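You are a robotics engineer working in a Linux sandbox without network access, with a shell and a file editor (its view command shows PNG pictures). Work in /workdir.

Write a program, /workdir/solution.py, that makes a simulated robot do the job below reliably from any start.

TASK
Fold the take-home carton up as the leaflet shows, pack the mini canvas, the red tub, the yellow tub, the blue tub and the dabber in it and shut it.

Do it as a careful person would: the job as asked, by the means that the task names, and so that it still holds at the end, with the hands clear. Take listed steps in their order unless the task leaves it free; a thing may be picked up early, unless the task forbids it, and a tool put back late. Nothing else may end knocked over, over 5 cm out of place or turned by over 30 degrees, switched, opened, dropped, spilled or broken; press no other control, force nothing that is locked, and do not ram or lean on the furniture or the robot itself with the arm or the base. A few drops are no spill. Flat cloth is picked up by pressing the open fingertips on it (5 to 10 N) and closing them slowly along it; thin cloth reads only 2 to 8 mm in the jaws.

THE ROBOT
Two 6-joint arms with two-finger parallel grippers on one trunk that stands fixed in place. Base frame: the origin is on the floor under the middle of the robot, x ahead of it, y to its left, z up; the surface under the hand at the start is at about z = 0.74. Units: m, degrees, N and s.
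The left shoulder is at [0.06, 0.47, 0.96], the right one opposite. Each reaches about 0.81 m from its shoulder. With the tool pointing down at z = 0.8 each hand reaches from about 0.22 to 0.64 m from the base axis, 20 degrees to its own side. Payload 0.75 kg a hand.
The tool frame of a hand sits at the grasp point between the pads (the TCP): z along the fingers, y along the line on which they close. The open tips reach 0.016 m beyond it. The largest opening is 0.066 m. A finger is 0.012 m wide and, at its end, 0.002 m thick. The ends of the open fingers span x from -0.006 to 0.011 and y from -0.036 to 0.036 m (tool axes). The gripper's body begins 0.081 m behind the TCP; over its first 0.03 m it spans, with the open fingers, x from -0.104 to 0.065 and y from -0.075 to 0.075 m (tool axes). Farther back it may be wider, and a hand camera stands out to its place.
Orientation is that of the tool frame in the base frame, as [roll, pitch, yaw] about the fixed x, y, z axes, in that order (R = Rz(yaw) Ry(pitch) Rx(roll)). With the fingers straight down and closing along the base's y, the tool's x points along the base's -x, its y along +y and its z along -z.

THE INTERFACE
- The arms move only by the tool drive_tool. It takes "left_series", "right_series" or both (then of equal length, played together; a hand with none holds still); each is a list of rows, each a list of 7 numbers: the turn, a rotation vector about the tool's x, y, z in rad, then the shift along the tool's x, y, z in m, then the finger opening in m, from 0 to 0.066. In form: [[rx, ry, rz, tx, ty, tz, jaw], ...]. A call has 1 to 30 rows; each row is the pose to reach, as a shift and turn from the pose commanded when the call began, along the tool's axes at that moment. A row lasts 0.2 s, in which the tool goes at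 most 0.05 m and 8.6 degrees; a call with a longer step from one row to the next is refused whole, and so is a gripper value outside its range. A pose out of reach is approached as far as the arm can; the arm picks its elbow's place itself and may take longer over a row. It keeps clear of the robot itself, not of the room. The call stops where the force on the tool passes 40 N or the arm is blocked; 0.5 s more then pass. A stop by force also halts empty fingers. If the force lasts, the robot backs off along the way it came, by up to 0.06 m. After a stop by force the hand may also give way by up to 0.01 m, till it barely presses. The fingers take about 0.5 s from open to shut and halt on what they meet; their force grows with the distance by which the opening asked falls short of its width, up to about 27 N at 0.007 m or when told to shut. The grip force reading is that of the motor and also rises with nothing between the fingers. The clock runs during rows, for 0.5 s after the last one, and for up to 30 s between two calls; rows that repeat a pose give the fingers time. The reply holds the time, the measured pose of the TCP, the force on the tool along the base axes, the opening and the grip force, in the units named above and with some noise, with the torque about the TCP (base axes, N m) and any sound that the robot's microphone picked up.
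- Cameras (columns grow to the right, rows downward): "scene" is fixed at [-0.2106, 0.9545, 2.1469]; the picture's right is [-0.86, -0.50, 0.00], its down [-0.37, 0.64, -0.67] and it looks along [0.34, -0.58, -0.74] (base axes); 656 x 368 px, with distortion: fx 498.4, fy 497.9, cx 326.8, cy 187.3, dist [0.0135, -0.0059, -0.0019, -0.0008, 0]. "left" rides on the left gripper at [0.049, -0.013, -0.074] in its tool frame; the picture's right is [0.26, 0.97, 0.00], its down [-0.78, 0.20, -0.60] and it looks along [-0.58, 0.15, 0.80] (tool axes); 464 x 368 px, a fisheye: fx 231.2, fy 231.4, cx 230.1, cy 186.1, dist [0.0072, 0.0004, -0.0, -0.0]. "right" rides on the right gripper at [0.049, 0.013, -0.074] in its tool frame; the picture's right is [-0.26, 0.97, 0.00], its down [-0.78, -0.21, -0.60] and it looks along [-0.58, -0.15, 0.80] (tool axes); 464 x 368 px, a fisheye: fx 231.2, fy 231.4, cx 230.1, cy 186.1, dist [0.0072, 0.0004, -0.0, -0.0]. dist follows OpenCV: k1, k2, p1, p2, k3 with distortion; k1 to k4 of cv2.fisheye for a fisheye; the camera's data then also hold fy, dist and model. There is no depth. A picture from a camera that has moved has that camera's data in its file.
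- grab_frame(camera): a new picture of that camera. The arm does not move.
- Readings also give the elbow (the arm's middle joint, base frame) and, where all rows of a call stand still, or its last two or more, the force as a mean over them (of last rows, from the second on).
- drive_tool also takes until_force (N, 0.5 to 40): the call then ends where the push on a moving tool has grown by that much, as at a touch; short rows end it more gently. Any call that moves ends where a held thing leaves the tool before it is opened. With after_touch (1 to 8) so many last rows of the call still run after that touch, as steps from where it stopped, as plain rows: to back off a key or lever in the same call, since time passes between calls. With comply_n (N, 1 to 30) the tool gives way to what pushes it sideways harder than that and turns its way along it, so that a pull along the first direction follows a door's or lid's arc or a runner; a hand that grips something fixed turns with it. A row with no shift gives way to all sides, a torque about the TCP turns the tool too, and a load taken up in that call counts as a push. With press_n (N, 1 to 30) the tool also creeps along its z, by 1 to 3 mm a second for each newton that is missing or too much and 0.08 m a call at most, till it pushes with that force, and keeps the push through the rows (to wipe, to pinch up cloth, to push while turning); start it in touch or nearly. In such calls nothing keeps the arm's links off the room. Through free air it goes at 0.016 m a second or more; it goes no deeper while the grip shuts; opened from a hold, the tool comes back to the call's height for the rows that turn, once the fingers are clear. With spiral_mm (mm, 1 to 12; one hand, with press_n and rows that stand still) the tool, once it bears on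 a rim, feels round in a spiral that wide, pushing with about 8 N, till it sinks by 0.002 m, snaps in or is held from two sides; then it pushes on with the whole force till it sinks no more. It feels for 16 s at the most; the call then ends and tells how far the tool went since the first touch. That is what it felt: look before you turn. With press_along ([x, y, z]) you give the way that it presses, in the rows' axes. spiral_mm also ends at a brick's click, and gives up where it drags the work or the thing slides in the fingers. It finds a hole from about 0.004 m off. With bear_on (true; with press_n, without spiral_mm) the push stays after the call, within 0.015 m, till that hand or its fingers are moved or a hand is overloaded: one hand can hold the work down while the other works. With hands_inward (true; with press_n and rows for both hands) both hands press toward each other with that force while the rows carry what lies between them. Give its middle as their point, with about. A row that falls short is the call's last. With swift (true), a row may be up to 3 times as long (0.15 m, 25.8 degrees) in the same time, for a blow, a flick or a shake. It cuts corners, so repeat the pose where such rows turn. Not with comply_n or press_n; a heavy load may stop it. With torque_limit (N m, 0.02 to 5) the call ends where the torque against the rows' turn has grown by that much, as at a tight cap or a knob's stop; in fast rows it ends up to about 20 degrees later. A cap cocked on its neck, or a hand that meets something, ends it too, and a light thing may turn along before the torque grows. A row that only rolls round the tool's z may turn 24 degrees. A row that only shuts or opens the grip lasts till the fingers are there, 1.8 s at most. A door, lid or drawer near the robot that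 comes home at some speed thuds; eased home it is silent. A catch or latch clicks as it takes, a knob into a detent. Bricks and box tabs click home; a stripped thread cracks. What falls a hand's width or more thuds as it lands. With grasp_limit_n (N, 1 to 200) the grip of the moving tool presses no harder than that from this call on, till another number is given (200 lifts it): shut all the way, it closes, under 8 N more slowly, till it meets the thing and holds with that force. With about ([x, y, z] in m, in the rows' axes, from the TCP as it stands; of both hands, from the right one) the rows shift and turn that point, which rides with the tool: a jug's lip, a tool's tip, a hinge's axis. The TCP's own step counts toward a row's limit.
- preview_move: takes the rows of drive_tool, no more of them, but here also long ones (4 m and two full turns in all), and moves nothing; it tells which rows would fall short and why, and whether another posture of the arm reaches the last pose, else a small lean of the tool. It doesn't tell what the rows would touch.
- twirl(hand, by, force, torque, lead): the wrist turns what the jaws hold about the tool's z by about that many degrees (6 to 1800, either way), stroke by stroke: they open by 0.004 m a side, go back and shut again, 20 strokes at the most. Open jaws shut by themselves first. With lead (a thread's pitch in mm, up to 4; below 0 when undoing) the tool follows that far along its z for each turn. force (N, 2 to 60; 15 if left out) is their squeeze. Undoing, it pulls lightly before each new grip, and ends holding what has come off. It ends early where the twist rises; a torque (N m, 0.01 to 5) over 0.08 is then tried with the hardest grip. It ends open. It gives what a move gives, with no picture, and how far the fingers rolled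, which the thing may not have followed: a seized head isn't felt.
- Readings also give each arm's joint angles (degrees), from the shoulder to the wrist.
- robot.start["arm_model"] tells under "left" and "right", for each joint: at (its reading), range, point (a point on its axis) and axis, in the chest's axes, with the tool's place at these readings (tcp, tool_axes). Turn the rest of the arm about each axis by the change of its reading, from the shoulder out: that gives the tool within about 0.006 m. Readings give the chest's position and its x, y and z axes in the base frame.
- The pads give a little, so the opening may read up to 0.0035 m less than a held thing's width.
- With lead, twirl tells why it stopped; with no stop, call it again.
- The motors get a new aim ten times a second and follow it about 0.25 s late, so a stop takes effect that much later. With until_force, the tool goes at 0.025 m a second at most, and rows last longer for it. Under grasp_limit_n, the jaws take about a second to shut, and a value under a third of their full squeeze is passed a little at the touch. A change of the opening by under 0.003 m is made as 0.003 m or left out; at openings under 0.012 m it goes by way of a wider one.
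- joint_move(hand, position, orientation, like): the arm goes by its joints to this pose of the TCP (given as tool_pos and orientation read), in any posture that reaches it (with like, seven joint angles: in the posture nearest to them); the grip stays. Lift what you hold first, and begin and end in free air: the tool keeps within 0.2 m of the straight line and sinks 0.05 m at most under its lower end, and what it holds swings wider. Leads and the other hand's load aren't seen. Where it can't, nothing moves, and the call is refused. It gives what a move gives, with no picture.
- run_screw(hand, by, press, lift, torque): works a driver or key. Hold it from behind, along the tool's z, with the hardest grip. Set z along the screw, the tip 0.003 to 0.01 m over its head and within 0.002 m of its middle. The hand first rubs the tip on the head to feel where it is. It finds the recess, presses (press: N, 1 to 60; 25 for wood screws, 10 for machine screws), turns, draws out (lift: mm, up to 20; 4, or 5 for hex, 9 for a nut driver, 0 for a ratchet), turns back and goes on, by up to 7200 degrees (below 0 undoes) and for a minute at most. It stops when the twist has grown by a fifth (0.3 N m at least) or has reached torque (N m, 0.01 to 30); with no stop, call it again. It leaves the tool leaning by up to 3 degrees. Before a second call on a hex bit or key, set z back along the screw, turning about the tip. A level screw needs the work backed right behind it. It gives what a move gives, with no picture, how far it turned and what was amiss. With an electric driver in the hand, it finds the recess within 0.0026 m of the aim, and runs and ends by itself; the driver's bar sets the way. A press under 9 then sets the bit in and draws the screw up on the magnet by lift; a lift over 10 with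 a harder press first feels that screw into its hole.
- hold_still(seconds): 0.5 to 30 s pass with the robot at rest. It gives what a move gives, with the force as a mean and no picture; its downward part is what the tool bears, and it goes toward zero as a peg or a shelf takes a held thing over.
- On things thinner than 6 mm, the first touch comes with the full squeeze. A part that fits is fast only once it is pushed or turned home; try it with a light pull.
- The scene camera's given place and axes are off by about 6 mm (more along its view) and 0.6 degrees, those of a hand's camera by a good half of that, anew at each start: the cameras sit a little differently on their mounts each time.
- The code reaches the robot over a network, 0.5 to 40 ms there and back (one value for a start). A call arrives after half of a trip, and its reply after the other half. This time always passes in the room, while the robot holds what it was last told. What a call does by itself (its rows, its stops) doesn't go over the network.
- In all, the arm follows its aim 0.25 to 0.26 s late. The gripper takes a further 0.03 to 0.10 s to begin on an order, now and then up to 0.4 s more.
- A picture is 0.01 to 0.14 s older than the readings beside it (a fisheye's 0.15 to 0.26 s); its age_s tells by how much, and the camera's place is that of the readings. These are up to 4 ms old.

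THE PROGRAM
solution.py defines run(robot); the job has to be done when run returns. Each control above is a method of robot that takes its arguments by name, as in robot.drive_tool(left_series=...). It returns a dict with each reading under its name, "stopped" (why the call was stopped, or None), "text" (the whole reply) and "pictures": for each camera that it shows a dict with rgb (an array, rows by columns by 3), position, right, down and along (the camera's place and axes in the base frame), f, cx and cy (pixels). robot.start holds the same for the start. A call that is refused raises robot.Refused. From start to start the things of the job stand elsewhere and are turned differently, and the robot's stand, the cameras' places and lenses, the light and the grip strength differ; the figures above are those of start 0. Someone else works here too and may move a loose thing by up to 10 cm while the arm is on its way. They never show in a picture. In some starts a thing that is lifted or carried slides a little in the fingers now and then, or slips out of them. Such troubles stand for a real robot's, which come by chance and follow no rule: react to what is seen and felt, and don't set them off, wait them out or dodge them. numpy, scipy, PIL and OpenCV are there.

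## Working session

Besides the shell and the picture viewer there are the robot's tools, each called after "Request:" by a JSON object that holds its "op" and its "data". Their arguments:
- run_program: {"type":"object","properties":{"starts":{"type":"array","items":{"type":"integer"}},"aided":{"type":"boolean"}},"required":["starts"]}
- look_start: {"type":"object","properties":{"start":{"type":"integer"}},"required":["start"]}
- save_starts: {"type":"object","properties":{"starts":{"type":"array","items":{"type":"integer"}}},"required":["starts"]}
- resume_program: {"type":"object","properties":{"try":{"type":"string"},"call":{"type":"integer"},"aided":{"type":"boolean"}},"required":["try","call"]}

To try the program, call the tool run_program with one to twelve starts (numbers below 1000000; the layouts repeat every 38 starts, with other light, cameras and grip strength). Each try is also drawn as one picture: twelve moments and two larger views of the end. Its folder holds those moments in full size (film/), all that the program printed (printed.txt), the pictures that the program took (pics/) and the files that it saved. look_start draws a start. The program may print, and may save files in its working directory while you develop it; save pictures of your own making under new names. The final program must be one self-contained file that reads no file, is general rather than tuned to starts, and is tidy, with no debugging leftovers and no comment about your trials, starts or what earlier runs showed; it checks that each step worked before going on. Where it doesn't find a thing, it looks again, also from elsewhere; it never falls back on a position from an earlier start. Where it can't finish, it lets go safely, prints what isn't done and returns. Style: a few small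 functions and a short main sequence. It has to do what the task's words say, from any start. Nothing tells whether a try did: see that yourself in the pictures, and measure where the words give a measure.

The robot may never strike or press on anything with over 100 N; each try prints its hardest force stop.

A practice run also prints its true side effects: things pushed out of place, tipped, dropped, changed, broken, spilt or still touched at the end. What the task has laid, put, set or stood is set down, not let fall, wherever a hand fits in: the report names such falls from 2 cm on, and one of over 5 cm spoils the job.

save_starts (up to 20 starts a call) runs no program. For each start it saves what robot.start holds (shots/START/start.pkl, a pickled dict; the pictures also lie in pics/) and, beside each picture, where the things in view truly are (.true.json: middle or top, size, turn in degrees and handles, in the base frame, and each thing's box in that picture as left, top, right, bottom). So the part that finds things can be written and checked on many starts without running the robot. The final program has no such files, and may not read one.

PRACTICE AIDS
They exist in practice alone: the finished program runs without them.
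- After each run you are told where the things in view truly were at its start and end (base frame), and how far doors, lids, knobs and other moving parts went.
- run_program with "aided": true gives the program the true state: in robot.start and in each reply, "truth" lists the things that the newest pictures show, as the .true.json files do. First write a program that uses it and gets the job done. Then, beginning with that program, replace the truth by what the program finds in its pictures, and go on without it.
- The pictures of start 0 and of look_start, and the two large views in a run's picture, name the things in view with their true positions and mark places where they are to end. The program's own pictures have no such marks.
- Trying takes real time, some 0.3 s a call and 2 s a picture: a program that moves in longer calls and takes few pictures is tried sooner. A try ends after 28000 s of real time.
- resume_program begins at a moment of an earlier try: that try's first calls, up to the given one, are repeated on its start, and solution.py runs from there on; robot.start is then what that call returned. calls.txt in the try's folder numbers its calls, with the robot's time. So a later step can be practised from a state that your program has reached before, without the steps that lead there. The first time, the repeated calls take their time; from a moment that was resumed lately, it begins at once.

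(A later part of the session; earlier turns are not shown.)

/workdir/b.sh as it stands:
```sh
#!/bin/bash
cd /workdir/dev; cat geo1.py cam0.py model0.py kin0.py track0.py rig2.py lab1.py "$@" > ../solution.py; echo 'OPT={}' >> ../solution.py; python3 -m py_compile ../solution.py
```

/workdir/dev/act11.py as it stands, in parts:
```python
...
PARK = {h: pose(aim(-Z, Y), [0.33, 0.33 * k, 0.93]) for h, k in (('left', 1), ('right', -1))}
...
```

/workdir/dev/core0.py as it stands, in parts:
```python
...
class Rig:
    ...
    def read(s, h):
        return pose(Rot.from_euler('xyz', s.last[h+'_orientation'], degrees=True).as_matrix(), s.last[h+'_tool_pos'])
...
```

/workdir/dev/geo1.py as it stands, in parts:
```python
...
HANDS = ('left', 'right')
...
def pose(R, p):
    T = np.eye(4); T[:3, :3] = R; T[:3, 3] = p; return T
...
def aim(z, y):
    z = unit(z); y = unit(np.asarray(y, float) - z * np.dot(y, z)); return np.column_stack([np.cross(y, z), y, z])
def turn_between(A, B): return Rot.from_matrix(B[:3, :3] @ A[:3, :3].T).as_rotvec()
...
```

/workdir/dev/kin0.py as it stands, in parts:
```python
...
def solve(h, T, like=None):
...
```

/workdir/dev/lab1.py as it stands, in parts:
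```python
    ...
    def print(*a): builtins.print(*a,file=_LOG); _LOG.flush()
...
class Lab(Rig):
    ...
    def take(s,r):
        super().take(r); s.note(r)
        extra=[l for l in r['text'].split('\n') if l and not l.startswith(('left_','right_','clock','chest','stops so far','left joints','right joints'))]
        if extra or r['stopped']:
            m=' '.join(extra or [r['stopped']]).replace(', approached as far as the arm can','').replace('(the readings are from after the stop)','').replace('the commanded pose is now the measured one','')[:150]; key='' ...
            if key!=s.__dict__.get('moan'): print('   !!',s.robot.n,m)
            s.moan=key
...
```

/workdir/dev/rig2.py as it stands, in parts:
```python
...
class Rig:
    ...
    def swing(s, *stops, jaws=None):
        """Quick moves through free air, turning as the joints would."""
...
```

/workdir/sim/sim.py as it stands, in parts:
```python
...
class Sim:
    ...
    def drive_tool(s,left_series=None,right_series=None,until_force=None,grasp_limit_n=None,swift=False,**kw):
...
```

```bash
cd /workdir; cat sim/sim.py
```

```text
"""Local stand-in for the robot and the carton (development only)."""
import mujoco, numpy as np, cv2, copy, pickle
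from scipy.spatial.transform import Rotation as Rot, Slerp
import types
K=types.ModuleType('K')
for f in ('core0','cam0','model0','kin0'): exec(open('/workdir/dev/'+f+'.py').read(),K.__dict__)
pose,inv,apply,rot,HANDS=K.pose,K.inv,K.apply,K.rot,K.HANDS
S=lambda a:' '.join('%.6g'%x for x in np.ravel(a))
def quat(R): return Rot.from_matrix(R).as_quat()[[3,0,1,2]]
NAME={'sideL':'left side','sideR':'right side','fearL':'left front ear','fearR':'right front ear','bearL':'left back ear','bearR':'right back ear','front':'front wall','top':'wall top','inner':'inner wall','back':'back wall','lid':'lid','flap':'lid flap','wingL':'left lid wing','wingR':'right lid wing'}
LEN={'side':187,'fear':43,'bear':43,'fron':187,'top':180,'inne':180,'back':184,'lid':173,'flap':163,'wing':171}
DEF=dict(mu_f=.9,mu_t=.45,mu_c=.5,M0=.15,ear=1,limit=172,neg=-100,lid_latch=0,setk=.52,kp=[58,175,150,60,37,10.4],fr=[.2,2.6,1.3,.6,.25,.13],sag=.76,off=0.,edge=.28,C=(.40,-.08,0.),seed=0,items=None,boards=None)
LIM=np.array([[-175,175],[-104,70],[2,178],[-175,175],[-105,126],[-175,175]])
def xml(P):
    A=[];B=[];act=[];eq=[];ex=[]
    for s,n in((1,'p'),(-1,'m')):
        v=[(x,s*y,z) for z,xs,ys in((16,(-1.2,8.6),(0,2.2)),(-60,(-27.5,24.5),(7,33))) for x in xs for y in ys]
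        A.append(f'<mesh name="f{n}" vertex="{S(np.array(v)/1000)}"/>')
    for h in HANDS:
        ct,ca=(2,1|4|8) if h=='left' else (4,1|2|8)
        def g(name,body,rgb='.25 .25 .28',mu=.5): return f'<geom name="{h}:{name}" {body} contype="{ct}" conaffinity="{ca}" rgba="{rgb} 1" priority="2" friction="{mu} .002 .0001" mass="0"/>'
        def box(name,x,y,z,rgb='.3 .3 .33'):
            b=np.array([x,y,z])/1000; return g(name,f'type="box" pos="{S(b.mean(1))}" size="{S(abs(b[:,1]-b[:,0])/2)}"',rgb)
        I=lambda m,p='0 0 0',i=1e-3:f'<inertial pos="{p}" mass="{m}" diaginertia="{i} {i} {i}"/>'
        def J(i,ax): return f'<joint name="{h}{i}" axis="{ax}" damping="{P["kp"][i]*.1}" armature="{[.1,.395,.383,.14,.02,.01][i]}" frictionloss="{P["fr"][i]}" solreffriction=".004 1" solimpfriction=".99 .999 .001"/>'
        col='.45 .2 .2' if h=='right' else '.2 .25 .5'
        fing=''.join(f'<body name="{h}f{n}" gravcomp="1">{I(.05,i=1e-5)}<joint name="{h}f{n}" type="slide" axis="0 {s} 0" range="-.0005 .0331" armature=".2" damping="150"/>{g("finger"+n,f"""type="mesh" mesh="f{n}" """,col,P["mu_f"])}{box("root"+n,(-25,22),(s*7,s*30),(-81,-60))}</body>' for s,n in((1,'p'),(-1,'m')))
        B.append(f'''<body pos="{S(K.SHOULDER[h])}" gravcomp="1">{I(.5)}{J(0,"0 0 1")}
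<body gravcomp="1">{I(.8,".02 0 .2",.007)}{J(1,"0 1 0")}{g("upper",'type="capsule" size=".028" fromto="0 0 0 0 0 .3"')}
<body pos=".06 0 .3" gravcomp="1">{I(.3,".1 0 0")}{J(2,"0 1 0")}{g("fore",'type="capsule" size=".028" fromto="0 0 0 .3 0 0"')}
<body pos=".2 0 0" gravcomp="1">{I(.4,".05 0 0")}{J(3,"1 0 0")}
<body pos=".1 0 0" gravcomp="1">{I(.12,".04 0 0",1e-4)}{J(4,"0 1 0")}
<body gravcomp="1">{I(.6,".1 0 0")}{J(5,"1 0 0")}
<body name="{h}" pos="{K.HAND} 0 0" quat="{S(quat(K.TOOL))}">
{box("rail",(-20,20),(-75,75),(-103,-81))}{box("motor",(-35,15),(-16,16),(-140,-95))}{box("housing",(-104,-45),(-28,28),(-142,-98))}{box("fisheye",(20,65),(-28,28),(-99,-76),".1 .4 .1")}
{g("wrist",'type="capsule" size=".03" fromto="0 0 -.14 0 0 -.2"')}{fing}</body></body></body></body></body></body></body>''')
        act+= [f'<position joint="{h}{i}" kp="{P["kp"][i]}"/>' for i in range(6)]+[f'<position joint="{h}fp" kp="15400" forcelimited="true" forcerange="-54 54"/>']
        eq.append(f'<joint joint1="{h}fp" joint2="{h}fm" solref=".004 1" solimp=".999 .9999 .001"/>')
    def panel(n):
        par,hp,ax,o=K.PANELS[n]
        box=lambda a,b,c,d:np.array([(a,c),(b,c),(b,d),(a,d)])/1000
        if n=='inner': polys=[np.array([(-89.7,-151.5),(89.7,-151.5),(86.6,-196.1),(-86.6,-196.1)])/1000]+[box(-67,-35,-200.9,-190),box(35,67,-200.9,-190)]
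        elif n=='base': polys=[box(-91.5,91.5,-87.3,96.5),box(-91.5,91.5,-96.5,-92.1),box(-32,32,-92.1,-87.3),box(-91.5,-69.5,-92.1,-87.3),box(69.5,91.5,-92.1,-87.3)]
        else: polys=[o]
        t=f'<body name="{n}" '+(f'pos="{P["C"][0]} {P["C"][1]} .74" quat="{S(quat(rot([0,0,1],P["C"][2])))}"><freejoint name="base"/>' if par is None else
           f'><joint name="{n}" pos="{S(hp)}" axis="{S(ax)}" range="{P["neg"]} {100 if n in("top","inner") and P.get("stiff_top") else P["limit"]}" armature="3e-5" damping=".004" stiffness="1" frictionloss="{.012*LEN[n[:4]]/187}" solreflimit=".004 1" solimplimit=".99 .999 .001"/>')
        for k,o in enumerate(polys):
            A.append(f'<mesh name="{n}{k}" vertex="{S([(x,y,z) for x,y in o for z in (0,K.CARD)])}"/>')
            shape=f'type="box" pos="{S(o.mean(0))} {K.CARD/2}" size="{S(np.ptp(o,axis=0)/2)} {K.CARD/2}"' if n=='base' or n=='inner' and k else f'type="mesh" mesh="{n}{k}"'
            t+=f'<geom name="{n}{"."*k}" {shape} density="170" contype="1" conaffinity="15" rgba=".95 .93 .88 1" friction="{P["mu_c"]} .002 .0001"/>'
        return t+''.join(panel(c) for c,p in K.PANELS.items() if p[0]==n)+'</body>'
    B.append(panel('base'))
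    for a,b in(('front','inner'),('base','top')): ex.append(f'<exclude body1="{a}" body2="{b}"/>')
    for name,(x,y,yaw) in (P['items'] or {}).items():
        sh='type="cylinder" size=".018 .01"' if 'tub' in name else 'type="box" size=".035 .025 .008"' if 'canvas' in name else 'type="box" size=".045 .0085 .0085"'
        B.append(f'<body name="{name}" pos="{x} {y} .7565" quat="{S(quat(rot([0,0,1],yaw)))}"><freejoint/><geom name="{name}" {sh} mass=".02" contype="1" conaffinity="15" rgba=".8 .5 .1 1" friction=".5"/></body>')
    W=''.join(f'<geom name="board{k}" type="box" size=".045 .12 .003" pos="{x} {y} .743" quat="{S(quat(rot([0,0,1],yaw)))}" contype="8" conaffinity="7" rgba=".5 .3 .15 1"/>' for k,(x,y,yaw) in enumerate(P['boards'] or []))
    return f'''<mujoco><option timestep=".002" cone="elliptic" impratio="10" integrator="implicitfast" noslip_iterations="0"><flag multiccd="enable"/></option>
<default><geom solref=".008 1" solimp=".995 .999 .0005" condim="3"/></default><asset>{"".join(A)}</asset><worldbody>
<geom name="table" type="box" pos="{P["edge"]+.5} 0 .72" size=".5 .8 .02" contype="8" conaffinity="7" priority="1" friction="{P["mu_t"]} .002 .0001" rgba=".5 .65 .58 1"/>
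<geom name="platform" type="box" pos="0 0 .79" size=".18 .6 .04" contype="8" conaffinity="7" rgba=".35 .35 .35 1"/>{W}
{"".join(B)}</worldbody><contact>{"".join(ex)}</contact><equality>{"".join(eq)}</equality><actuator>{"".join(act)}</actuator></mujoco>'''
class Refused(Exception): pass
class Sim:
    Refused=Refused; is_sim=True
    def __init__(s,**kw):
        s.P=P={**DEF,**kw}; s.m=m=mujoco.MjModel.from_xml_string(xml(P)); s.d=d=mujoco.MjData(m)
        s.rng=np.random.default_rng(P['seed'])
        s.off={h:s.rng.normal(size=6)*[.35,.35,.5,1.2,1.2,1.2]*P['off'] for h in HANDS}
        s.qa={h:m.joint(h+'0').qposadr[0] for h in HANDS}; s.va={h:m.joint(h+'0').dofadr[0] for h in HANDS}; s.ua={'left':0,'right':7}
        s.names=[n for n in K.PANELS if n!='base']; s.ca=np.array([m.joint(n).qposadr[0] for n in s.names]); s.cj=np.array([m.joint(n).id for n in s.names])
        s.My=np.array([P['M0']*LEN[n[:4]]/187*(P['ear'] if 'ear' in n else 1) for n in s.names])
        s.hi=np.full(14,14.); s.lo=np.full(14,-14.); s.rest=np.zeros(14); s.latched=False
        s.cmd={};s.q={};s.jaw={};s.limit={h:27. for h in HANDS}
        for h,p in(('left',[.33,.11,.98]),('right',[.40,-.23,.98])): s.place(h,pose(K.down(),p),.066)
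        s.queue=[]; s.hits={}; s.frames=[]; s.watch=None; s.peak=0
        s.crease(); mujoco.mj_forward(m,d); s.wait(.1); s.start=s.reply(None)
    def place(s,h,T,jaw):
        q=K.solve(h,T)[0]; s.cmd[h]=T; s.q[h]=q; s.jaw[h]=jaw; a=s.qa[h]
        s.d.qpos[a:a+6]=s.mj(h,q); s.d.qpos[a+6:a+8]=jaw/2; s.d.ctrl[s.ua[h]:s.ua[h]+7]=[*s.mj(h,q),jaw/2]; s.queue=[]
    def setfold(s,ang):
        for n,a in ang.items():
            i=s.names.index(n); s.d.qpos[s.ca[i]]=np.radians(a); s.rest[i]=min(a,46) if a==90 else a
            if a>0: s.hi[i]=s.rest[i]/.6+14
            else: s.lo[i]=a/.6-14
        s.crease(); mujoco.mj_forward(s.m,s.d)
    def mj(s,h,q): return np.radians(q+s.off[h]-[0,0,90,0,0,0])
    def joints(s,h): return np.degrees(s.d.qpos[s.qa[h]:s.qa[h]+6])-s.off[h]+[0,0,90,0,0,0]
    def ang(s): return dict(zip(s.names,np.degrees(s.d.qpos[s.ca])))
    def crease(s):
        th=np.degrees(s.d.qpos[s.ca]); s.hi=np.maximum(s.hi,th); s.lo=np.minimum(s.lo,th)
        up=.6*(th-14); dn=.6*(th+14)
        s.rest=np.where(th>s.rest,np.maximum(s.rest,np.where(th>14,up,th-14)),np.minimum(s.rest,np.where(th<-14,dn,th+28-14*(th<0))))
        span=np.where(th>s.rest,np.maximum(14,np.maximum(th-s.rest,np.where(s.rest>0,s.rest/.6+14-s.rest,14))),np.maximum(14,np.maximum(s.rest-th,np.where(s.rest<0,-s.rest/.6+14+s.rest,28))))
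        stiff=s.My/np.radians(span); rest=s.rest.copy()
        i=[s.names.index(n) for n in('front','top','inner')]
        if not s.latched and abs(th[i[0]]-90)<6 and abs(th[i].sum()-270)<3 and th[i[0]]+th[i[1]]>170: s.latched=True; s.click=True
        if s.latched: rest[i]=90; stiff[i]=[10,3,3]
        s.m.jnt_stiffness[s.cj]=stiff; s.m.qpos_spring[s.ca]=np.radians(rest)
    def body(s,n): b=s.d.body(n); return pose(b.xmat.reshape(3,3),b.xpos)
    def wrench(s,h):
        q=s.joints(h); T,P,A=K.chain(h,q); J=np.vstack([np.cross(A,T[:3,3]-P).T,A.T]); u=s.ua[h]
        tau=s.d.actuator_force[u:u+6]+s.d.qfrc_applied[s.va[h]:s.va[h]+6]*.5-np.array(s.P['kp'])*.1*s.d.qvel[s.va[h]:s.va[h]+6]
        W=np.diag([1,1,1,.02,.02,.02]); Jt=J.T@W
        return -W@np.linalg.solve(Jt.T@Jt+2e-3*np.eye(6),Jt.T@tau)
    def contacts(s):
        out={}; f=np.zeros(6)
        for i,c in enumerate(s.d.contact):
            mujoco.mj_contactForce(s.m,s.d,i,f); a,b=s.m.geom(c.geom1).name.rstrip('.'),s.m.geom(c.geom2).name.rstrip('.')
            F=c.frame.reshape(3,3).T@f[:3]
            if ':' in b and ':' not in a: a,b,F=b,a,-F
            out[a,b]=out.get((a,b),0)+F
        return out
    def touch(s):
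        R=s.body('base')[:3,:3]
        return ' '.join(f'{a[0]+a[a.index(":"):] if ":" in a else a}>{b}{(R.T@F).round(0).astype(int).tolist()}'.replace(', ',',').replace('finger','') for (a,b),F in s.contacts().items() if np.linalg.norm(F)>.6 and 'table' not in (a,b) or (':' in a and np.linalg.norm(F)>.6))
    def tick(s):
        """0.02 s"""
        s.queue.append({h:np.r_[s.mj(h,s.q[h]),s.jaw[h]/2-(.004 if s.jaw[h]<=0 else 0)] for h in HANDS})
        if len(s.queue)>7:
            c=s.queue.pop(0)
            for h in HANDS:
                u=s.ua[h]; s.d.ctrl[u:u+7]=c[h]; s.m.actuator_forcerange[u+6]=[-2*s.limit[h]-.1,54]
                s.d.qfrc_applied[s.va[h]+1]=s.P['sag']
        for k in range(2): s.crease(); mujoco.mj_step(s.m,s.d,5)
        s.n=getattr(s,'n',0)+1
        if s.n%5==0:
            for (a,b),F in s.contacts().items():
                if ':' in a and ('finger' not in a or ':' in b or b=='platform'): s.hits[a,b]=max(s.hits.get((a,b),0),round(np.linalg.norm(F),1))
            if s.watch: s.watch(s)
    def wait(s,t):
        for _ in range(round(t/.02)): s.tick()
    def truth(s):
        C=s.body('base'); out=[dict(name='take-home carton',centre=apply(C,[0,0,.0014]).round(3).tolist(),yaw=round(float(np.degrees(np.arctan2(C[1,0],C[0,0])))),tilt=round(float(np.degrees(np.arccos(min(1,C[2,2]))))))]
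        return out+[dict(name='take-home carton '+NAME[n],now=round(float(a),1)) for n,a in s.ang().items()]
    def reply(s,stopped,text=''):
        r=dict(stopped=stopped,text=text,clock=round(s.d.time,2),pictures={},truth=s.truth())
        if getattr(s,'click',False): r['text']+='\nsound: a click'; s.click=False
        for h in HANDS:
            q=s.joints(h); T=K.chain(h,q)[0]; w=s.wrench(h); a=s.qa[h]; qq=q*([-1,1,1,-1,1,-1] if h=='left' else 1)
            r.update({h+'_tool_pos':T[:3,3].round(4).tolist(),h+'_orientation':Rot.from_matrix(T[:3,:3]).as_euler('xyz',degrees=True).round(1).tolist(),h+'_wrist_force':w[:3].round(1).tolist(),h+'_ft_torque':w[3:].round(2).tolist(),
              h+'_finger_gap':round(max(0,s.d.qpos[a+6]+s.d.qpos[a+7]),4),h+'_grasp_force':round(max(0,-s.d.actuator_force[s.ua[h]+6]/2),1),h+'_joint angles':np.insert(qq,2,0).round(1).tolist()})
        return r
    def ik(s,h,T):
        q,L=K.solve(h,T,s.q[h]); bad=(q<LIM[:,0])|(q>LIM[:,1])
        if L>.604: return None,'too far'
        if bad.any(): return None,f'joint {bad.argmax()} at its end {q.round(0)}'
        if abs(q-s.q[h]).max()>25: return None,f'posture {s.q[h].round(0)} {q.round(0)}'
        return q,''
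    def drive_tool(s,left_series=None,right_series=None,until_force=None,grasp_limit_n=None,swift=False,**kw):
        assert not kw,kw
        ser={h:np.array(x) for h,x in(('left',left_series),('right',right_series)) if x is not None}; n=len(next(iter(ser.values())))
        if not 1<=n<=30 or any(len(x)!=n for x in ser.values()): raise Refused('rows')
        path={h:[s.cmd[h]]+[s.cmd[h]@pose(Rot.from_rotvec(r[:3]).as_matrix(),r[3:6]) for r in x] for h,x in ser.items()}
        k=3 if swift else 1
        for h,P in path.items():
            if (ser[h][:,6]<0).any() or (ser[h][:,6]>.066).any(): raise Refused('jaw')
            for a,b in zip(P,P[1:]):
                D=inv(a)@b; rv=np.degrees(Rot.from_matrix(D[:3,:3]).as_rotvec())
                if np.linalg.norm(D[:3,3])>.05*k or np.linalg.norm(rv)>(24 if np.linalg.norm(rv[:2])<.01 else 8.6*k): raise Refused(f'long step {D[:3,3]} {rv}')
            if grasp_limit_n: s.limit[h]=min(27.,grasp_limit_n)
        F0={h:s.wrench(h)[:3] for h in ser}; stopped=None; text=''
        for i in range(n):
            D={h:inv(P[i])@P[i+1] for h,P in path.items()}; steps=10
            if until_force: steps=max(10,int(max(np.linalg.norm(x[:3,3]) for x in D.values())/.025/.02))
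            j0=dict(s.jaw); rv={h:Rot.from_matrix(x[:3,:3]).as_rotvec() for h,x in D.items()}
            for t in np.arange(1,steps+1)/steps:
                for h in ser:
                    T=path[h][i]@pose(Rot.from_rotvec(rv[h]*t).as_matrix(),D[h][:3,3]*t); q,why=s.ik(h,T)
                    if q is None:
                        text=text or f'{h} hand out of reach: row {i+1} {why}'
                        q=s.q[h]+np.clip(np.clip(K.solve(h,T,s.q[h])[0],LIM[:,0],LIM[:,1])-s.q[h],-3,3)
                    s.q[h]=q; s.cmd[h]=T; s.jaw[h]=ser[h][i,6]
                s.tick()
                if s.n%2==0:
                    for h in ser:
                        F=s.wrench(h)[:3]; d=path[h][i+1][:3,3]-path[h][i][:3,3]; s.peak=max(s.peak,np.linalg.norm(F))
                        if np.linalg.norm(F)>40 and np.linalg.norm(F)>np.linalg.norm(F0[h]): stopped='force'
                        if until_force and np.linalg.norm(d)>1e-6 and -(F-F0[h])@d/np.linalg.norm(d)>until_force: stopped='touch'
                if stopped: break
            if stopped: break
            if all(np.allclose(x,np.eye(4),atol=1e-7) for x in D.values()) and any(j0[h]!=s.jaw[h] for h in ser): s.wait(.4)
        if stopped:
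            for h in ser: s.q[h]=s.joints(h); s.cmd[h]=K.chain(h,s.q[h])[0]
        s.wait(.5); return s.reply(stopped,text)
    def hold_still(s,seconds): s.wait(seconds); return s.reply(None)
    def picture(s,h):
        if not hasattr(Sim,'PIC'):
            Sim.PIC=pickle.load(open('/workdir/shots/3/start.pkl','rb'))['pictures']; x,y=np.meshgrid(np.arange(464),np.arange(368))
            Sim.RAY={k:K.Cam(Sim.PIC[k]).ray(np.c_[x.ravel(),y.ravel()]) for k in HANDS}
        sg=1 if h=='left' else -1
        M=pose(Rot.from_matrix(np.array([[.26*sg,.97,0],[-.78,.205*sg,-.6],[-.58,.15*sg,.8]]).T).as_matrix(),[.049,-.013*sg,-.074])
        E=s.body(h)@M; rays=Sim.RAY[h]@E[:3,:3].T; gid,dist,nrm=s.cast(E[:3,3],rays,(h+':fisheye',h+':rail','platform'))
        im=s.m.geom_rgba[gid,:3].copy(); im[gid<0]=.6
        for i in np.unique(gid[gid>=0]):
            n=s.m.geom(i).name; j=np.flatnonzero(gid==i)
            if ':' in n: im[j]=.17
            n=n.rstrip('.')
            if n in K.PANELS:
                F=s.body(n); p=apply(inv(F),E[:3,3]+rays[j]*dist[j,None]); im[j[abs(nrm[j]@F[:3,2])<.5]]=[.4,.3,.2]
                if n!='base':
                    _,hp,ax,_=K.PANELS[n]; im[j[abs((p-hp)@np.cross(ax,[0,0,1]))<.001]]*=.88
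        im=(im*(.6+.38*abs(nrm@K.unit([.3,.2,.9])))[:,None]).reshape(368,464,3)*255
        im=(cv2.GaussianBlur(im,(0,0),.8)+s.rng.normal(size=im.shape)*2).clip(0,255).astype(np.uint8)
        E=K.chain(h,s.joints(h))[0]@M
        return dict(Sim.PIC[h],rgb=im,position=E[:3,3],right=E[:3,0],down=E[:3,1],along=E[:3,2])
    def grab_frame(s,camera): return dict(s.reply(None),pictures={camera:s.picture(camera)})
    def state(s):
        keep={k:copy.deepcopy(v) for k,v in s.__dict__.items() if k not in('m','d','watch','frames')}
        return keep,s.d.qpos.copy(),s.d.qvel.copy(),s.d.ctrl.copy(),s.d.time
    def restore(s,st):
        s.__dict__.update(copy.deepcopy(st[0])); s.d.qpos[:],s.d.qvel[:],s.d.ctrl[:],s.d.time=st[1:]; s.crease(); mujoco.mj_forward(s.m,s.d)
    def hulls(s):
        from scipy.spatial import ConvexHull
        H=[]; ring=np.c_[np.cos(np.arange(12)*np.pi/6),np.sin(np.arange(12)*np.pi/6)]
        for i in range(s.m.ngeom):
            t,z=s.m.geom_type[i],s.m.geom_size[i]
            if t==7: k=s.m.geom_dataid[i]; v=s.m.mesh_vert[s.m.mesh_vertadr[k]:][:s.m.mesh_vertnum[k]]
            elif t==6: v=np.array([(a,b,c) for a in(-1,1) for b in(-1,1) for c in(-1,1)])*z
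            else: v=np.array([(*(r*z[0]*k),e*(z[1]+(z[0]*l if t==3 else 0))) for r in ring for e in(-1,1) for k,l in(((1,0),(.6,.8)) if t==3 else((1,0),))])
            H.append(np.unique(ConvexHull(v).equations.round(6),axis=0))
        return H
    def cast(s,eye,rays,hide=('platform',)):
        if not hasattr(Sim,'H') or len(Sim.H)!=s.m.ngeom: Sim.H=s.hulls()
        n=len(rays); gid=np.full(n,-1); dist=np.full(n,9.); nrm=np.zeros((n,3))
        for i,E in enumerate(Sim.H):
            if any(k in s.m.geom(i).name for k in hide): continue
            c=s.d.geom_xpos[i]-eye; R=s.d.geom_xmat[i].reshape(3,3); b=rays@c
            j=np.flatnonzero(c@c-b*b<s.m.geom_rbound[i]**2); N=E[:,:3]@R.T
            den=rays[j]@N.T; den[den==0]=1e-12; t=(N@c-E[:,3])/den
            tin=np.where(den<0,t,-9); k=tin.argmax(1); tin=tin.max(1); ok=(tin<np.where(den>0,t,9).min(1))&(tin>0)&(tin<dist[j])
            j=j[ok]; gid[j]=i; dist[j]=tin[ok]; nrm[j]=N[k[ok]]
        return gid,dist,nrm
    def view(s,az=200,el=30,at=(0,0,30),width=.5,size=(320,240),tag=''):
        C=s.body('base'); c=C[:3,3]+np.array(at)/1000; d=-rot([0,0,1],az)@rot([0,1,0],-el)@[1,0,0]
        r=K.unit(np.cross(d,[0,0,1])); dn=np.cross(d,r); W,H=size; D=1.2
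        x,y=np.meshgrid(np.arange(W)-W/2,np.arange(H)-H/2); rays=d*D+(x[...,None]*r+y[...,None]*dn)*width/W
        rays=(rays/np.linalg.norm(rays,axis=-1,keepdims=True)).reshape(-1,3)
        gid,dist,nrm=s.cast(c-d*D,rays,('platform','upper'))
        im=(s.m.geom_rgba[gid,:3]*(.55+.3*abs(nrm@K.unit([.3,.5,.8]))+.25*abs(nrm@d))[:,None]).clip(0,1); im[gid<0]=.85
        im=im.reshape(H,W,3); G=gid.reshape(H,W); e=(G!=np.roll(G,1,0))|(G!=np.roll(G,1,1)); im[e]*=.55
        im=np.ascontiguousarray((im[...,::-1]*255).astype(np.uint8)); cv2.putText(im,tag,(3,12),0,.42,(0,0,200),1)
        s.frames.append(im); return im
    def sheet(s,cols=4,fn='/workdir/scratch/a.png'):
        ims=list(s.frames)
        while len(ims)%cols: ims.append(ims[0]*0)
        cv2.imwrite(fn,np.vstack([np.hstack(ims[i:i+cols]) for i in range(0,len(ims),cols)]))
if __name__=='__main__':
    import time; t=time.time(); s=Sim(); print(time.time()-t, s.m.body_subtreemass[s.m.body('base').id]); t=time.time(); s.wait(2); print(time.time()-t)
    print(s.reply(None)); t=time.time(); s.view(width=.9); s.setfold({n:90 for n in s.names if n not in('lid',)}); s.view(az=-60,width=.9); print(time.time()-t); s.wait(1); print(s.ang(),s.touch()); s.view(az=-60); s.sheet(3)
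```

```bash
cd /workdir; sed -n 200,222p dev/act11.py; cat scratch/p2.py; cat scratch/p1.py; cat scratch/lv.py; cat scratch/rd.py; ls runs | tail -40
```

```text
    print(msg, '->', rig.truth[name]['now'], rig.truth['carton']['centre'], rig.truth['carton']['yaw']) #dev

def rock(rig, name, handle, hand, alongs, hold, top=38, share=1.):
    """Holds a panel flat and tips the rest of the carton up by a standing flap, which starts that panel's crease."""
    def path(st):
        angle = rig.belief.angles()[handle]; held = grip_row(st, 24, angle)
        arc = lambda *angles: [swung(rig, name, held, -a, share) for a in angles]
        return [grip_row(st, 24, angle, 30)], [held] * 2, arc(*np.linspace(5, top, 6), top * .7, top * .35), arc(4, 0) + [grip_row(st, 24, angle, 30), grip_row(st, 24, angle, 30, 50)]
    st, holder = pair(rig, handle, lambda s: sum(path(s), []), hand, alongs, hold, leans=(-30, -18, -8, 8, 18, 30), hold_tilts=(0, -15, 15))
    st.approach(path(st)[0][0]); st.look('rock'); first, grip, up, down = path(st); st.enter(first[0])
    holder.work(grip, grasp_limit_n=12, tag='grip'); holder.work(up, 99, 'rock'); holder.lift()
    rig.drive({st.hand: down}); st.look('rocked')
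    rig.state('rocked', st.hand) #dev

def scoop(rig, name, hand, alongs, hold):
    """Gets under a started flap's edge and stands it up."""
    length, start = reach_of(rig, name); arm = rig.arm[hand]
    st, holder = pair(rig, name, lambda s: [scoop_row(s, length, 0, a) for a in (0, 45, 100)], hand, alongs, hold, tilts=(-7,), leans=(-25, -16, -8, 0, 8, 16, 25), cost=0.3)
    at = lambda *a, **k: scoop_row(st, length, start, *a, **k)
    st.approach(at(start, back=5, lift=5)); start = st.look('scoop')
    for attempt in range(3):
        if start > 38: break
        push = np.interp(start, [2, 20], [8.5, 5]); down = 1.5 * (start < 12)
import sys,pickle; sys.path.insert(0,'/workdir/scratch'); from rd import rd
for f in ('geo1','cam0','model0','kin0'): exec(open('/workdir/dev/'+f+'.py').read())
S=pickle.load(open('/workdir/scratch/survey.pkl','rb'))
def table(c,T):
    P=np.stack([*np.meshgrid(np.arange(.36,.75,.005),np.arange(-.6,.6,.005)),np.full((240,78),.74)],-1).reshape(-1,3)
    uv=c.project(P,T); uv=uv[np.linalg.norm(uv-c.c,axis=1)<175].astype(int); px=np.log(cv2.blur(c.rgb,(3,3))[uv[:,1],uv[:,0]]+8.)
    px=px[(px.min(1)>4.2)&(np.ptp(px,axis=1)<.4)]; g=px[:,1]-px[:,0]
    return np.median(px[g>np.percentile(g,60)],0)
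ims=[]
for n,L in S.items():
    im=np.zeros((330,480,3),np.uint8); im2=im.copy()
    for e in L:
        if e['cam']=='scene': continue
        c=Cam(e['pic']); t=table(c,e['read']@e['mount']); print(n,e['cam'],np.exp(t).round(),end=' | ')
        rgb=cv2.blur(c.rgb,(3,3)); l=np.log(rgb+8.)-t; m=l.mean(2)>-1
        a,b=l[...,0]-l[...,1],l[...,1]-l[...,2]
        im[np.clip(200-b[m]*110,0,329).astype(int),np.clip(170+a[m]*200,0,479).astype(int)]=rgb[m][:,::-1]
        m&=(abs(a)<.25)&(abs(b)<.3)
        im2[np.clip(130-l.mean(2)[m]*200,0,329).astype(int),np.clip(240+a[m]*900,0,479).astype(int)]=rgb[m][:,::-1]
    print()
    for x in (-.5,0,.5,1): cv2.line(im,(int(170+x*200),0),(int(170+x*200),329),(90,90,90))
    for y in (-1,-.5,0,.5,1,1.5): cv2.line(im,(0,int(200-y*110)),(479,int(200-y*110)),(90,90,90))
    for x in (-.1,0,.1,.2): cv2.line(im2,(int(240+x*900),0),(int(240+x*900),329),(0,90,190))
    for y in (-.5,0,.25,.5): cv2.line(im2,(0,int(130-y*200)),(479,int(130-y*200)),(0,90,190))
    ims.append(np.vstack([im,im2]))
cv2.imwrite('/workdir/scratch/a.png',np.vstack([np.hstack(ims[:4]),np.hstack(ims[4:])]))
L=rd('032_start8')
print([(e['cam'][0],*np.exp(table(Cam(e['pic']),e['read']@e['mount'])).round().astype(int).tolist()) for e in L[6:60:3] if e['cam']!='scene'])
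import sys,pickle; sys.path.insert(0,'/workdir/scratch'); from rd import rd
for f in ('geo1','cam0','model0','kin0'): exec(open('/workdir/dev/'+f+'.py').read())
S={n:[e for e in rd(f'032_start{n}') if e['tag']=='survey'] for n in (1,8,9,10,11,14,15,18)}
pickle.dump(S,open('/workdir/scratch/survey.pkl','wb'))
rows=[[],[]]
for n,L in S.items():
    T={}
    for e in L: T.update(e['truth'])
    for k,(i,names) in enumerate(((3,['yellow tub']),(4,['dabber','mini canvas']))):
        e=L[i]; c=Cam(e['pic']); p=np.mean([T[m]['centre'] for m in names],0); r=.0011
        P=np.stack([*np.meshgrid(p[0]-np.arange(-140,140)*r,p[1]-np.arange(-110,110)*r,indexing='ij'),np.full((280,220),.755)],-1)
        uv=c.project(P,e['read']@e['mount']).astype(np.float32); rows[k].append(cv2.remap(c.rgb,uv[...,0],uv[...,1],cv2.INTER_CUBIC)[...,::-1])
    print(n,{k:(v['centre'],v['yaw'],v['size']) for k,v in T.items() if 'board' in k})
cv2.imwrite('/workdir/scratch/a.png',np.vstack([np.hstack(r) for r in rows]))
#!/usr/bin/env python3
import sys,cv2,numpy as np,pickle,glob
# usage: lv.py run scale cols tags...
run,sc,cols=sys.argv[1],float(sys.argv[2]),int(sys.argv[3])
run=sorted(glob.glob(f'/workdir/runs/{run}*'))[0]
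sys.path.insert(0,"/workdir/scratch"); from rd import rd; L=rd(sys.argv[1])
tags=sys.argv[4:]
ims=[]
for i,e in enumerate(L):
    if tags and e['tag'] not in tags and str(i) not in tags: continue
    im=e['pic']['rgb'][:,:,::-1].copy()
    if e['cam']!='scene': im=cv2.rotate(im,cv2.ROTATE_180)
    im=cv2.resize(im,None,fx=sc,fy=sc,interpolation=cv2.INTER_CUBIC if sc>=1 else cv2.INTER_AREA)
    cv2.putText(im,f"{i} {e['cam']} {e['tag']}",(4,14),0,0.5,(0,255,255),1)
    ims.append(im)
H=max(i.shape[0] for i in ims);W=max(i.shape[1] for i in ims)
ims=[np.pad(i,((0,H-i.shape[0]),(0,W-i.shape[1]),(0,0))) for i in ims]
while len(ims)%cols: ims.append(np.zeros((H,W,3),np.uint8))
cv2.imwrite('/workdir/scratch/a.png',np.vstack([np.hstack(ims[i:i+cols]) for i in range(0,len(ims),cols)]))
import pickle,glob
def rd(run):
    f=open(sorted(glob.glob(f'/workdir/runs/{run}*'))[0]+'/log.pkl','rb'); out=[]
    while True:
        try: x=pickle.load(f)
        except EOFError: return out
        out+=x if isinstance(x,list) else [x]
025_start11
025_start18
025_start8
026_start10
026_start11
026_start18
026_start8
027_start11
027_start15
027_start8
028_start11
028_start15
028_start18
028_start8
029_start10
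029_start11
029_start14
029_start15
029_start18
029_start8
030_start11
030_start15
030_start18
030_start8
031_start1
031_start10
031_start15
031_start18
031_start8
032_start1
032_start10
032_start11
032_start14
032_start15
032_start18
032_start8
032_start9
033_start8
034_start8
035_start8
```

```bash
cd /workdir; for s in 1 8 9 10 11 14 15 18; do echo "=== $s"; grep -E '^(DONE|UPSET|TIP|SCOOP|Assert|.*Error)|!!' runs/032_start$s/log.txt | cut -c1-150 | head -60; done
```

```text
=== 1
TIP sideR lean 0 F4.5 sh0.2 g3.0 [4: 3.7 g3.6] [20: 18.4 g3.4] [36: 2.7 g0.1] -> 6.7 [0.422, -0.096, 0.742] 4.0
SCOOP sideR lean 16 F8 g4.0 5.4 6.7 -> 44.2 [0.408, -0.096] -1.0
   !! 79 stopped in row 2 (left hand): the force on the tool passed its limit at 40 N ; 
UPSET sideR stopped in row 2 (left hand): the force on the tool passed its limit at 40 N (the readings are from after the stop); the commanded pose is
DONE sideR 116.0
SCOOP sideL lean 0 F6 g3.8 3.6 13.3 -> 44.2 [0.408, -0.099] -1.0
DONE sideL 181.1
DONE fearR 200.0
DONE fearL 218.8
   !! 210 left hand out of reach: row 3 (row 3: joint 2 at its end (1 is at the shoulder); short by 0.034 m and 4.0 degrees)
   !! 221 stopped in row 13 (right hand): the arm was blocked (hand on the other arm); 
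UPSET bearR stopped in row 13 (right hand): the arm was blocked (hand on the other arm); the commanded pose is now the measured one
   !! 238 left hand out of reach: row 6 (row 6: joint 2 at its end (1 is at the shoulder); short by 0.042 m and 9.0 degrees)
AssertionError: bearR
=== 8
TIP sideR lean 0 F6.5 sh0.7 g4.8 [4: 3.4 g4.9] [20: 17.3 g6.1] [36: 3.6 g0.0] -> 6.8 [0.411, -0.097, 0.742] 2.0
SCOOP sideR lean 16 F8 g4.7 5.9 7.1 -> 43.0 [0.409, -0.105] -1.0
   !! 84 stopped in row 1 (left hand): the force on the tool passed its limit at 40 N ; 
UPSET sideR stopped in row 1 (left hand): the force on the tool passed its limit at 40 N (the readings are from after the stop); the commanded pose is
DONE sideR 84.2
SCOOP sideL lean 0 F6 g4.4 5.2 12.6 -> 43.9 [0.404, -0.093] 4.0
DONE sideL 158.7
DONE fearR 179.9
DONE fearL 199.9
DONE bearR 218.1
DONE bearL 237.6
DONE lip 254.1
   !! 264 heard: click, click
DONE front 293.4
TIP wingL lean 0 F4.5 sh0.7 g3.5 [4: 2.1 g3.0] [20: 14.9 g3.3] [36: 29.4 g4.1] -> 7.0 [0.399, -0.162, 0.742] 3.0
SCOOP wingL lean 8 F8 g5.3 3.9 6.9 -> 44.7 [0.397, -0.159] 2.0
DONE wingL 358.6
SCOOP wingR lean -8 F7 g3.8 4.9 11.4 -> 40.0 [0.415, -0.144] 7.0
DONE wingR 425.4
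SCOOP flap lean 16 F7 g3.8 4.0 9.1 -> 50.9 [0.38, -0.164] -1.0
DONE flap 484.1
AssertionError: back
=== 9
TIP sideR lean 0 F6.5 sh0.2 g4.5 [4: 3.5 g5.6] [20: 18.2 g5.1] [36: 28.0 g3.7] -> 6.6 [0.394, -0.096, 0.742] -1.0
SCOOP sideR lean 8 F8 g5.1 5.1 6.7 -> 47.2 [0.396, -0.104] -2.0
   !! 72 stopped in row 2 (left hand): the force on the tool passed its limit at 40 N ; 
UPSET sideR stopped in row 2 (left hand): the force on the tool passed its limit at 40 N (the readings are from after the stop); the commanded pose is
UPSET sideR stopped in row 10 (left hand): the force on the tool passed its limit at 40 N (the readings are from after the stop); the commanded pose i
DONE sideR 112.5
SCOOP sideL lean 0 F5 g1.8 1.4 20.3 -> 42.6 [0.389, -0.103] -2.0
DONE sideL 160.2
DONE fearR 205.5
DONE fearL 223.8
   !! 218 left hand out of reach: row 3 (row 3: joint 2 at its end (1 is at the shoulder); short by 0.016 m and 2.0 degrees)
AssertionError: bearR
=== 10
   !! 16 stopped in row 5 (left hand): the force on the tool passed its limit at 40 N ; 
UPSET sideR stopped in row 5 (left hand): the force on the tool passed its limit at 40 N (the readings are from after the stop); the commanded pose is
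   !! 26 stopped in row 4 (right hand): the force on the tool passed its limit at 44 N ; 
UPSET sideR stopped in row 4 (right hand): the force on the tool passed its limit at 44 N (the readings are from after the stop); the commanded pose i
TIP sideR lean 0 F6.5 sh0.7 g3.7 [4: 5.0 g4.6] [20: 19.6 g5.5] [36: 31.0 g5.7] -> 7.9 [0.402, -0.095, 0.742] 3.0
SCOOP sideR lean 16 F7 g3.5 4.7 8.0 -> 43.5 [0.4, -0.102] 0.0
DONE sideR 100.5
SCOOP sideL lean 0 F8 g5.0 3.4 5.2 -> 46.6 [0.405, -0.107] -1.0
DONE sideL 147.6
DONE fearR 203.9
DONE fearL 223.7
   !! 222 left hand out of reach: row 3 (row 3: joint 2 at its end (1 is at the shoulder); short by 0.013 m and 2.0 degrees)
   !! 227 stopped in row 7 (right hand): the force on the tool passed its limit at 40 N ; 
UPSET bearR stopped in row 7 (right hand): the force on the tool passed its limit at 40 N (the readings are from after the stop); the commanded pose i
   !! 237 left hand out of reach: row 1 (row 1: the arm is stretched; short by 0.013 m and 1.0 degrees)
AssertionError: bearR
=== 11
TIP sideR lean 0 F6.5 sh0.2 g4.6 [4: 3.1 g5.2] [20: 18.3 g4.9] [36: 31.9 g4.7] -> 8.5 [0.389, -0.1, 0.742] -2.0
SCOOP sideR lean 0 F7 g3.7 4.7 8.6 -> 45.1 [0.387, -0.107] -4.0
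   !! 69 right hand out of reach: row 3 (row 3: the arm would meet the other arm; short by 0.018 m and 6.0 degrees)
   !! 72 left hand out of reach: row 1 (row 1: the arm would meet the other arm; short by 0.012 m and 0.0 degrees)
   !! 73 left hand out of reach: row 1 (row 1: the arm would meet the other arm; short by 0.028 m and 5.0 degrees) right hand out of reach: row 1 (row
   !! 87 right hand out of reach: row 11 (row 11: joint 5 at its end (1 is at the shoulder); short by 0.028 m and 12.0 degrees)
   !! 99 right hand out of reach: row 1 (row 1: the arm would meet the other arm; short by 0.015 m and 6.0 degrees)
   !! 106 left hand out of reach: row 1 (row 1: the arm would meet the other arm; short by 0.03 m and 4.0 degrees)
   !! 112 left hand out of reach: row 7 (row 7: joint 6 at its end (1 is at the shoulder); short by 0.02 m and 1.0 degrees)
   !! 116 right hand out of reach: row 5 (row 5: the arm is stretched; short by 0.021 m and 6.0 degrees)
AssertionError: sideR
=== 14
   !! 10 right hand out of reach: row 12 (row 12: the arm would meet the robot's body; short by 0.011 m and 0.0 degrees)
TIP sideR lean 0 F6.5 sh0.2 g0.1 [4: 0.0 g0.1] -> 0.0 [0.345, -0.093, 0.741] 7.0
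   !! 54 right hand out of reach: row 4 (row 4: the arm is stretched; short by 0.018 m and 0.0 degrees)
   !! 67 left hand out of reach: row 2 (row 2: joint 2 at its end (1 is at the shoulder); short by 0.005 m and 0.0 degrees)
   !! 71 right hand out of reach: row 5 (row 5: joint 6 at its end (1 is at the shoulder); short by 0.039 m and 16.0 degrees)
TIP sideR lean 0 F6.5 sh0.2 g0.1 [4: 0.0 g0.1] -> 0.0 [0.345, -0.093, 0.741] 7.0
   !! 103 right hand out of reach: row 6 (row 6: the arm is stretched; short by 0.025 m and 10.0 degrees)
   !! 109 right hand out of reach: row 3 (row 3: joint 6 at its end (1 is at the shoulder); short by 0.007 m and 3.0 degrees)
TIP sideR lean 0 F6.5 sh0.7 g0.0 [4: 0.0 g0.1] -> 0.0 [0.345, -0.093, 0.741] 7.0
   !! 132 left hand out of reach: row 1 (row 1: the arm is stretched; short by 0.015 m and 1.0 degrees)
   !! 147 right hand out of reach: row 2 (row 2: the arm would meet the robot's body; short by 0.014 m and 5.0 degrees) stopped in row 3 (right hand):
UPSET sideR stopped in row 3 (right hand): the arm was blocked (arm near the robot's body); the commanded pose is now the measured one
   !! 148 left hand out of reach: row 3 (row 3: the arm is stretched; short by 0.023 m and 1.0 degrees)
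   !! 151 right hand out of reach: row 8 (row 8: the arm would meet the robot's body; short by 0.021 m and 0.0 degrees)
   !! 163 right hand out of reach: row 1 (row 1: the arm would meet the robot's body; short by 0.02 m and 0.0 degrees) stopped in row 2 (left hand): t
UPSET sideR stopped in row 2 (left hand): the force on the tool passed its limit at 40 N (the readings are from after the stop); the commanded pose is
   !! 167 right hand out of reach: row 3 (row 3: the arm would meet the robot's body; short by 0.01 m and 0.0 degrees)
TIP sideR lean 0 F4.5 sh0.7 g0.0 [4: 0.0 g0.0] -> 0.0 [0.396, -0.113, 0.742] 4.0
TIP sideR lean 0 F6.5 sh0.2 g0.1 [4: 0.0 g0.0] -> 0.0 [0.432, -0.106, 0.742] 3.0
SCOOP sideR lean 16 F8 g0.0 0.1 0.2 -> 0.2 [0.449, -0.128] 2.0
SCOOP sideR lean 16 F8 g0.0 0.0 0.2 -> 0.2 [0.45, -0.126] 2.0
SCOOP sideR lean 16 F8 g0.2 0.1 0.2 -> 0.2 [0.452, -0.128] 2.0
AssertionError: sideR
=== 15
TIP sideR lean 0 F6.5 sh0.2 g5.7 [4: -0.0 g0.1] -> 0.0 [0.405, -0.096, 0.742] 0.0
TIP sideR lean 0 F6.5 sh0.2 g5.0 [4: 3.6 g4.4] [20: 18.2 g5.6] [36: 1.2 g0.0] -> 7.5 [0.409, -0.101, 0.742] 2.0
SCOOP sideR lean 16 F7 g4.6 5.4 7.5 -> 46.6 [0.409, -0.109] 0.0
DONE sideR 103.3
SCOOP sideL lean 0 F6 g4.1 4.0 13.4 -> 45.8 [0.4, -0.099] -3.0
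DONE sideL 165.8
DONE fearR 210.6
DONE fearL 228.2
   !! 226 left hand out of reach: row 3 (row 3: joint 2 at its end (1 is at the shoulder); short by 0.016 m and 2.0 degrees)
AssertionError: bearR
=== 18
TIP sideR lean 0 F4.5 sh0.2 g2.5 [4: 3.9 g3.8] [20: 18.7 g2.9] [36: 3.7 g0.0] -> 6.8 [0.389, -0.099, 0.742] 3.0
SCOOP sideR lean 8 F8 g4.5 5.3 6.9 -> 43.4 [0.386, -0.105] 0.0
   !! 56 left hand out of reach: row 3 (row 3: the arm would meet the other arm; short by 0.006 m and 4.0 degrees) right hand out of reach: row 3 (row
   !! 59 left hand out of reach: row 1 (row 1: the arm would meet the other arm; short by 0.015 m and 0.0 degrees)
   !! 60 left hand out of reach: row 1 (row 1: the arm would meet the other arm; short by 0.031 m and 5.0 degrees) right hand out of reach: row 1 (row
   !! 76 left hand out of reach: row 1 (row 1: joint 6 at its end (1 is at the shoulder); short by 0.009 m and 1.0 degrees)
   !! 85 right hand out of reach: row 5 (row 5: joint 6 at its end (1 is at the shoulder); short by 0.009 m and 4.0 degrees)
AssertionError: sideR
```

View /workdir/start0/pics/000_scene.png

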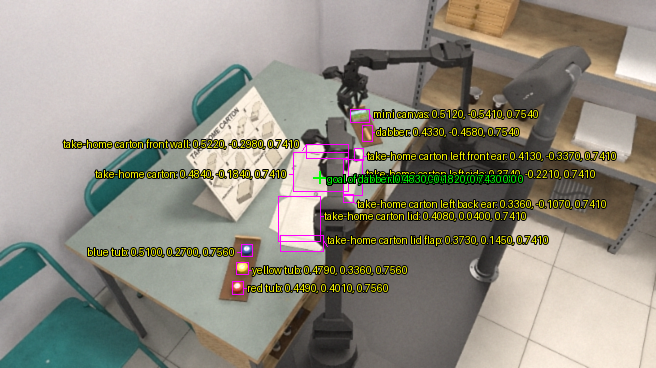

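```bash
cd /workdir; cat > dev/m1.py <<'EOF'
def main(g):
    R = g.robot
    def show(tag, r=None):
        if r: g.take(r)
        for h in HANDS:
            a = g.arm[h]; print(tag, h, 't', g.last['clock'], 'read', a.read[:3, 3], 'cmd', a.command[:3, 3].round(4), 'dturn', np.degrees(turn_between(a.read, a.command)).round(1), 'q', a.q)
        print(g.last['stopped'], '|', g.last['text'][:260].replace('\n', ' / '))
    g.swing(PARK); show('park')
    T = pose(aim(-Z, Y), [.50, .1, 1.0]); g.swing({'left': T}); show('near')
    # rows that run out of reach
    rows = [[0, 0, 0, -.02 * k, -.02 * k, 0, .066] for k in range(1, 9)]; still = [[0, 0, 0, 0, 0, -.005 * k, .066] for k in range(1, 9)]
    show('far', R.drive_tool(left_series=rows, right_series=still))
    show('same', R.drive_tool(left_series=[[0, 0, 0, 0, 0, 0, .066]]))
    show('back', R.drive_tool(left_series=[[0, 0, 0, .03 * k, .03 * k, 0, .066] for k in (1, 2, 3)]))
    for h in HANDS:
        q = solve(h, PARK[h])[0] * ([-1, 1, 1, -1, 1, -1] if h == 'left' else 1)
        try: show('joint', R.joint_move(hand=h, position=PARK[h][:3, 3].tolist(), orientation=Rot.from_matrix(PARK[h][:3, :3]).as_euler('xyz', degrees=True).tolist(), like=np.insert(q, 2, 0).tolist()))
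        except R.Refused as e: print('refused', e)
    show('up', R.drive_tool(left_series=[[0, 0, 0, 0, 0, -.02, .066]], right_series=[[0, 0, 0, 0, 0, -.02, .066]]))
    show('down', R.drive_tool(left_series=[[0, 0, 0, 0, 0, .02, .066]], right_series=[[0, 0, 0, 0, 0, .02, .066]]))
    show('touch', R.drive_tool(left_series=[[0, 0, 0, 0, 0, -.03, .066]], until_force=.5))
EOF
./b.sh m1.py
```

```text
(no output)
```

Request:
{"op": "run_program", "data": {"starts": [8], "aided": true}}

```text
start 8: the program ran to its end; ended at 0 s after 0 calls; force stops 0; side effects: none; picture: runs/036_start8/film.png
truly, at the start (base frame, m): take-home carton middle [0.376, -0.053, 0.741], turned -5.0 degrees; mini canvas middle [0.491, -0.358, 0.754], turned 94.0 degrees; take-home carton inside top [0.376, -0.051, 0.743], turned -5.0 degrees; red tub middle [0.341, 0.435, 0.756], turned -110.0 degrees; yellow tub middle [0.408, 0.411, 0.756], turned -70.0 degrees; blue tub middle [0.476, 0.386, 0.756], turned -30.0 degrees; dabber middle [0.606, -0.355, 0.754], turned -176.0 degrees; take-home carton front wall middle [0.366, -0.173, 0.741], turned to -0.0 degrees (shut 90.0, open 0.0); take-home carton wall top middle [0.364, -0.201, 0.741], turned to -0.0 degrees (shut 90.0, open 0.0); take-home carton left front ear middle [0.251, -0.165, 0.741], turned to -0.0 degrees (shut 90.0, open 0.0); take-home carton inner wall middle [0.362, -0.227, 0.741], turned to 0.0 degrees (shut 90.0, open 0.0); take-home carton left side middle [0.261, -0.043, 0.741], turned to -0.0 degrees (shut 90.0, open 0.0); take-home carton right front ear middle [0.481, -0.185, 0.741], turned to -0.0 degrees (shut 90.0, open 0.0); take-home carton right side middle [0.492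, -0.063, 0.741], turned to 0.0 degrees (shut 90.0, open 0.0); take-home carton left lid wing middle [0.291, 0.194, 0.741], turned to 0.0 degrees (shut 90.0, open 0.0); take-home carton lid middle [0.396, 0.182, 0.741], turned to 0.0 degrees (shut 90.0, open 0.0)
truly, at the end (base frame, m): take-home carton middle [0.376, -0.053, 0.741], turned -5.0 degrees; mini canvas middle [0.491, -0.358, 0.754], turned 94.0 degrees; take-home carton inside top [0.376, -0.051, 0.743], turned -5.0 degrees; red tub middle [0.341, 0.435, 0.756], turned -110.0 degrees; yellow tub middle [0.408, 0.411, 0.756], turned -70.0 degrees; blue tub middle [0.476, 0.386, 0.756], turned -30.0 degrees; dabber middle [0.606, -0.355, 0.754], turned -176.0 degrees; take-home carton front wall middle [0.366, -0.173, 0.741], turned to -0.0 degrees (shut 90.0, open 0.0); take-home carton wall top middle [0.364, -0.201, 0.741], turned to -0.0 degrees (shut 90.0, open 0.0); take-home carton left front ear middle [0.251, -0.165, 0.741], turned to -0.0 degrees (shut 90.0, open 0.0); take-home carton inner wall middle [0.362, -0.227, 0.741], turned to 0.0 degrees (shut 90.0, open 0.0); take-home carton left side middle [0.261, -0.043, 0.741], turned to -0.0 degrees (shut 90.0, open 0.0); take-home carton right front ear middle [0.481, -0.185, 0.741], turned to -0.0 degrees (shut 90.0, open 0.0); take-home carton right side middle [0.492, -0.063, 0.741], turned to 0.0 degrees (shut 90.0, open 0.0); take-home carton left lid wing middle [0.291, 0.194, 0.741], turned to 0.0 degrees (shut 90.0, open 0.0); take-home carton lid middle [0.396, 0.182, 0.741], turned to 0.0 degrees (shut 90.0, open 0.0)
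truly, parts that move: take-home carton front wall turns from 90 (shut) to 0 (open) degrees: -0 at the start, -0 to -0 on the way, -0 at the end; take-home carton wall top turns from 90 (shut) to 0 (open) degrees: -0 at the start, -0 to -0 on the way, -0 at the end; take-home carton left front ear turns from 90 (shut) to 0 (open) degrees: -0 at the start, -0 to -0 on the way, -0 at the end; take-home carton inner wall turns from 90 (shut) to 0 (open) degrees: 0 at the start, 0 to 0 on the way, 0 at the end; take-home carton left side turns from 90 (shut) to 0 (open) degrees: -0 at the start, -0 to -0 on the way, -0 at the end; take-home carton right front ear turns from 90 (shut) to 0 (open) degrees: -0 at the start, -0 to -0 on the way, -0 at the end; take-home carton right side turns from 90 (shut) to 0 (open) degrees: 0 at the start, 0 to 0 on the way, 0 at the end; take-home carton left lid wing turns from 90 (shut) to 0 (open) degrees: 0 at the start, 0 to 0 on the way, 0 at the end
```

```bash
cd /workdir; cat runs/036_start8/log.txt; cat runs/036_start8/printed.txt
```

```text
Traceback (most recent call last):
  File "solution.py", line 504, in run
    try: main(g)
         ~~~~^^^
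  File "solution.py", line 515, in main
    g.swing(PARK); show('park')
            ^^^^
NameError: name 'PARK' is not defined

== mark 0 end
```

```bash
cd /workdir; ./b.sh act11.py m1.py
```

```text
(no output)
```

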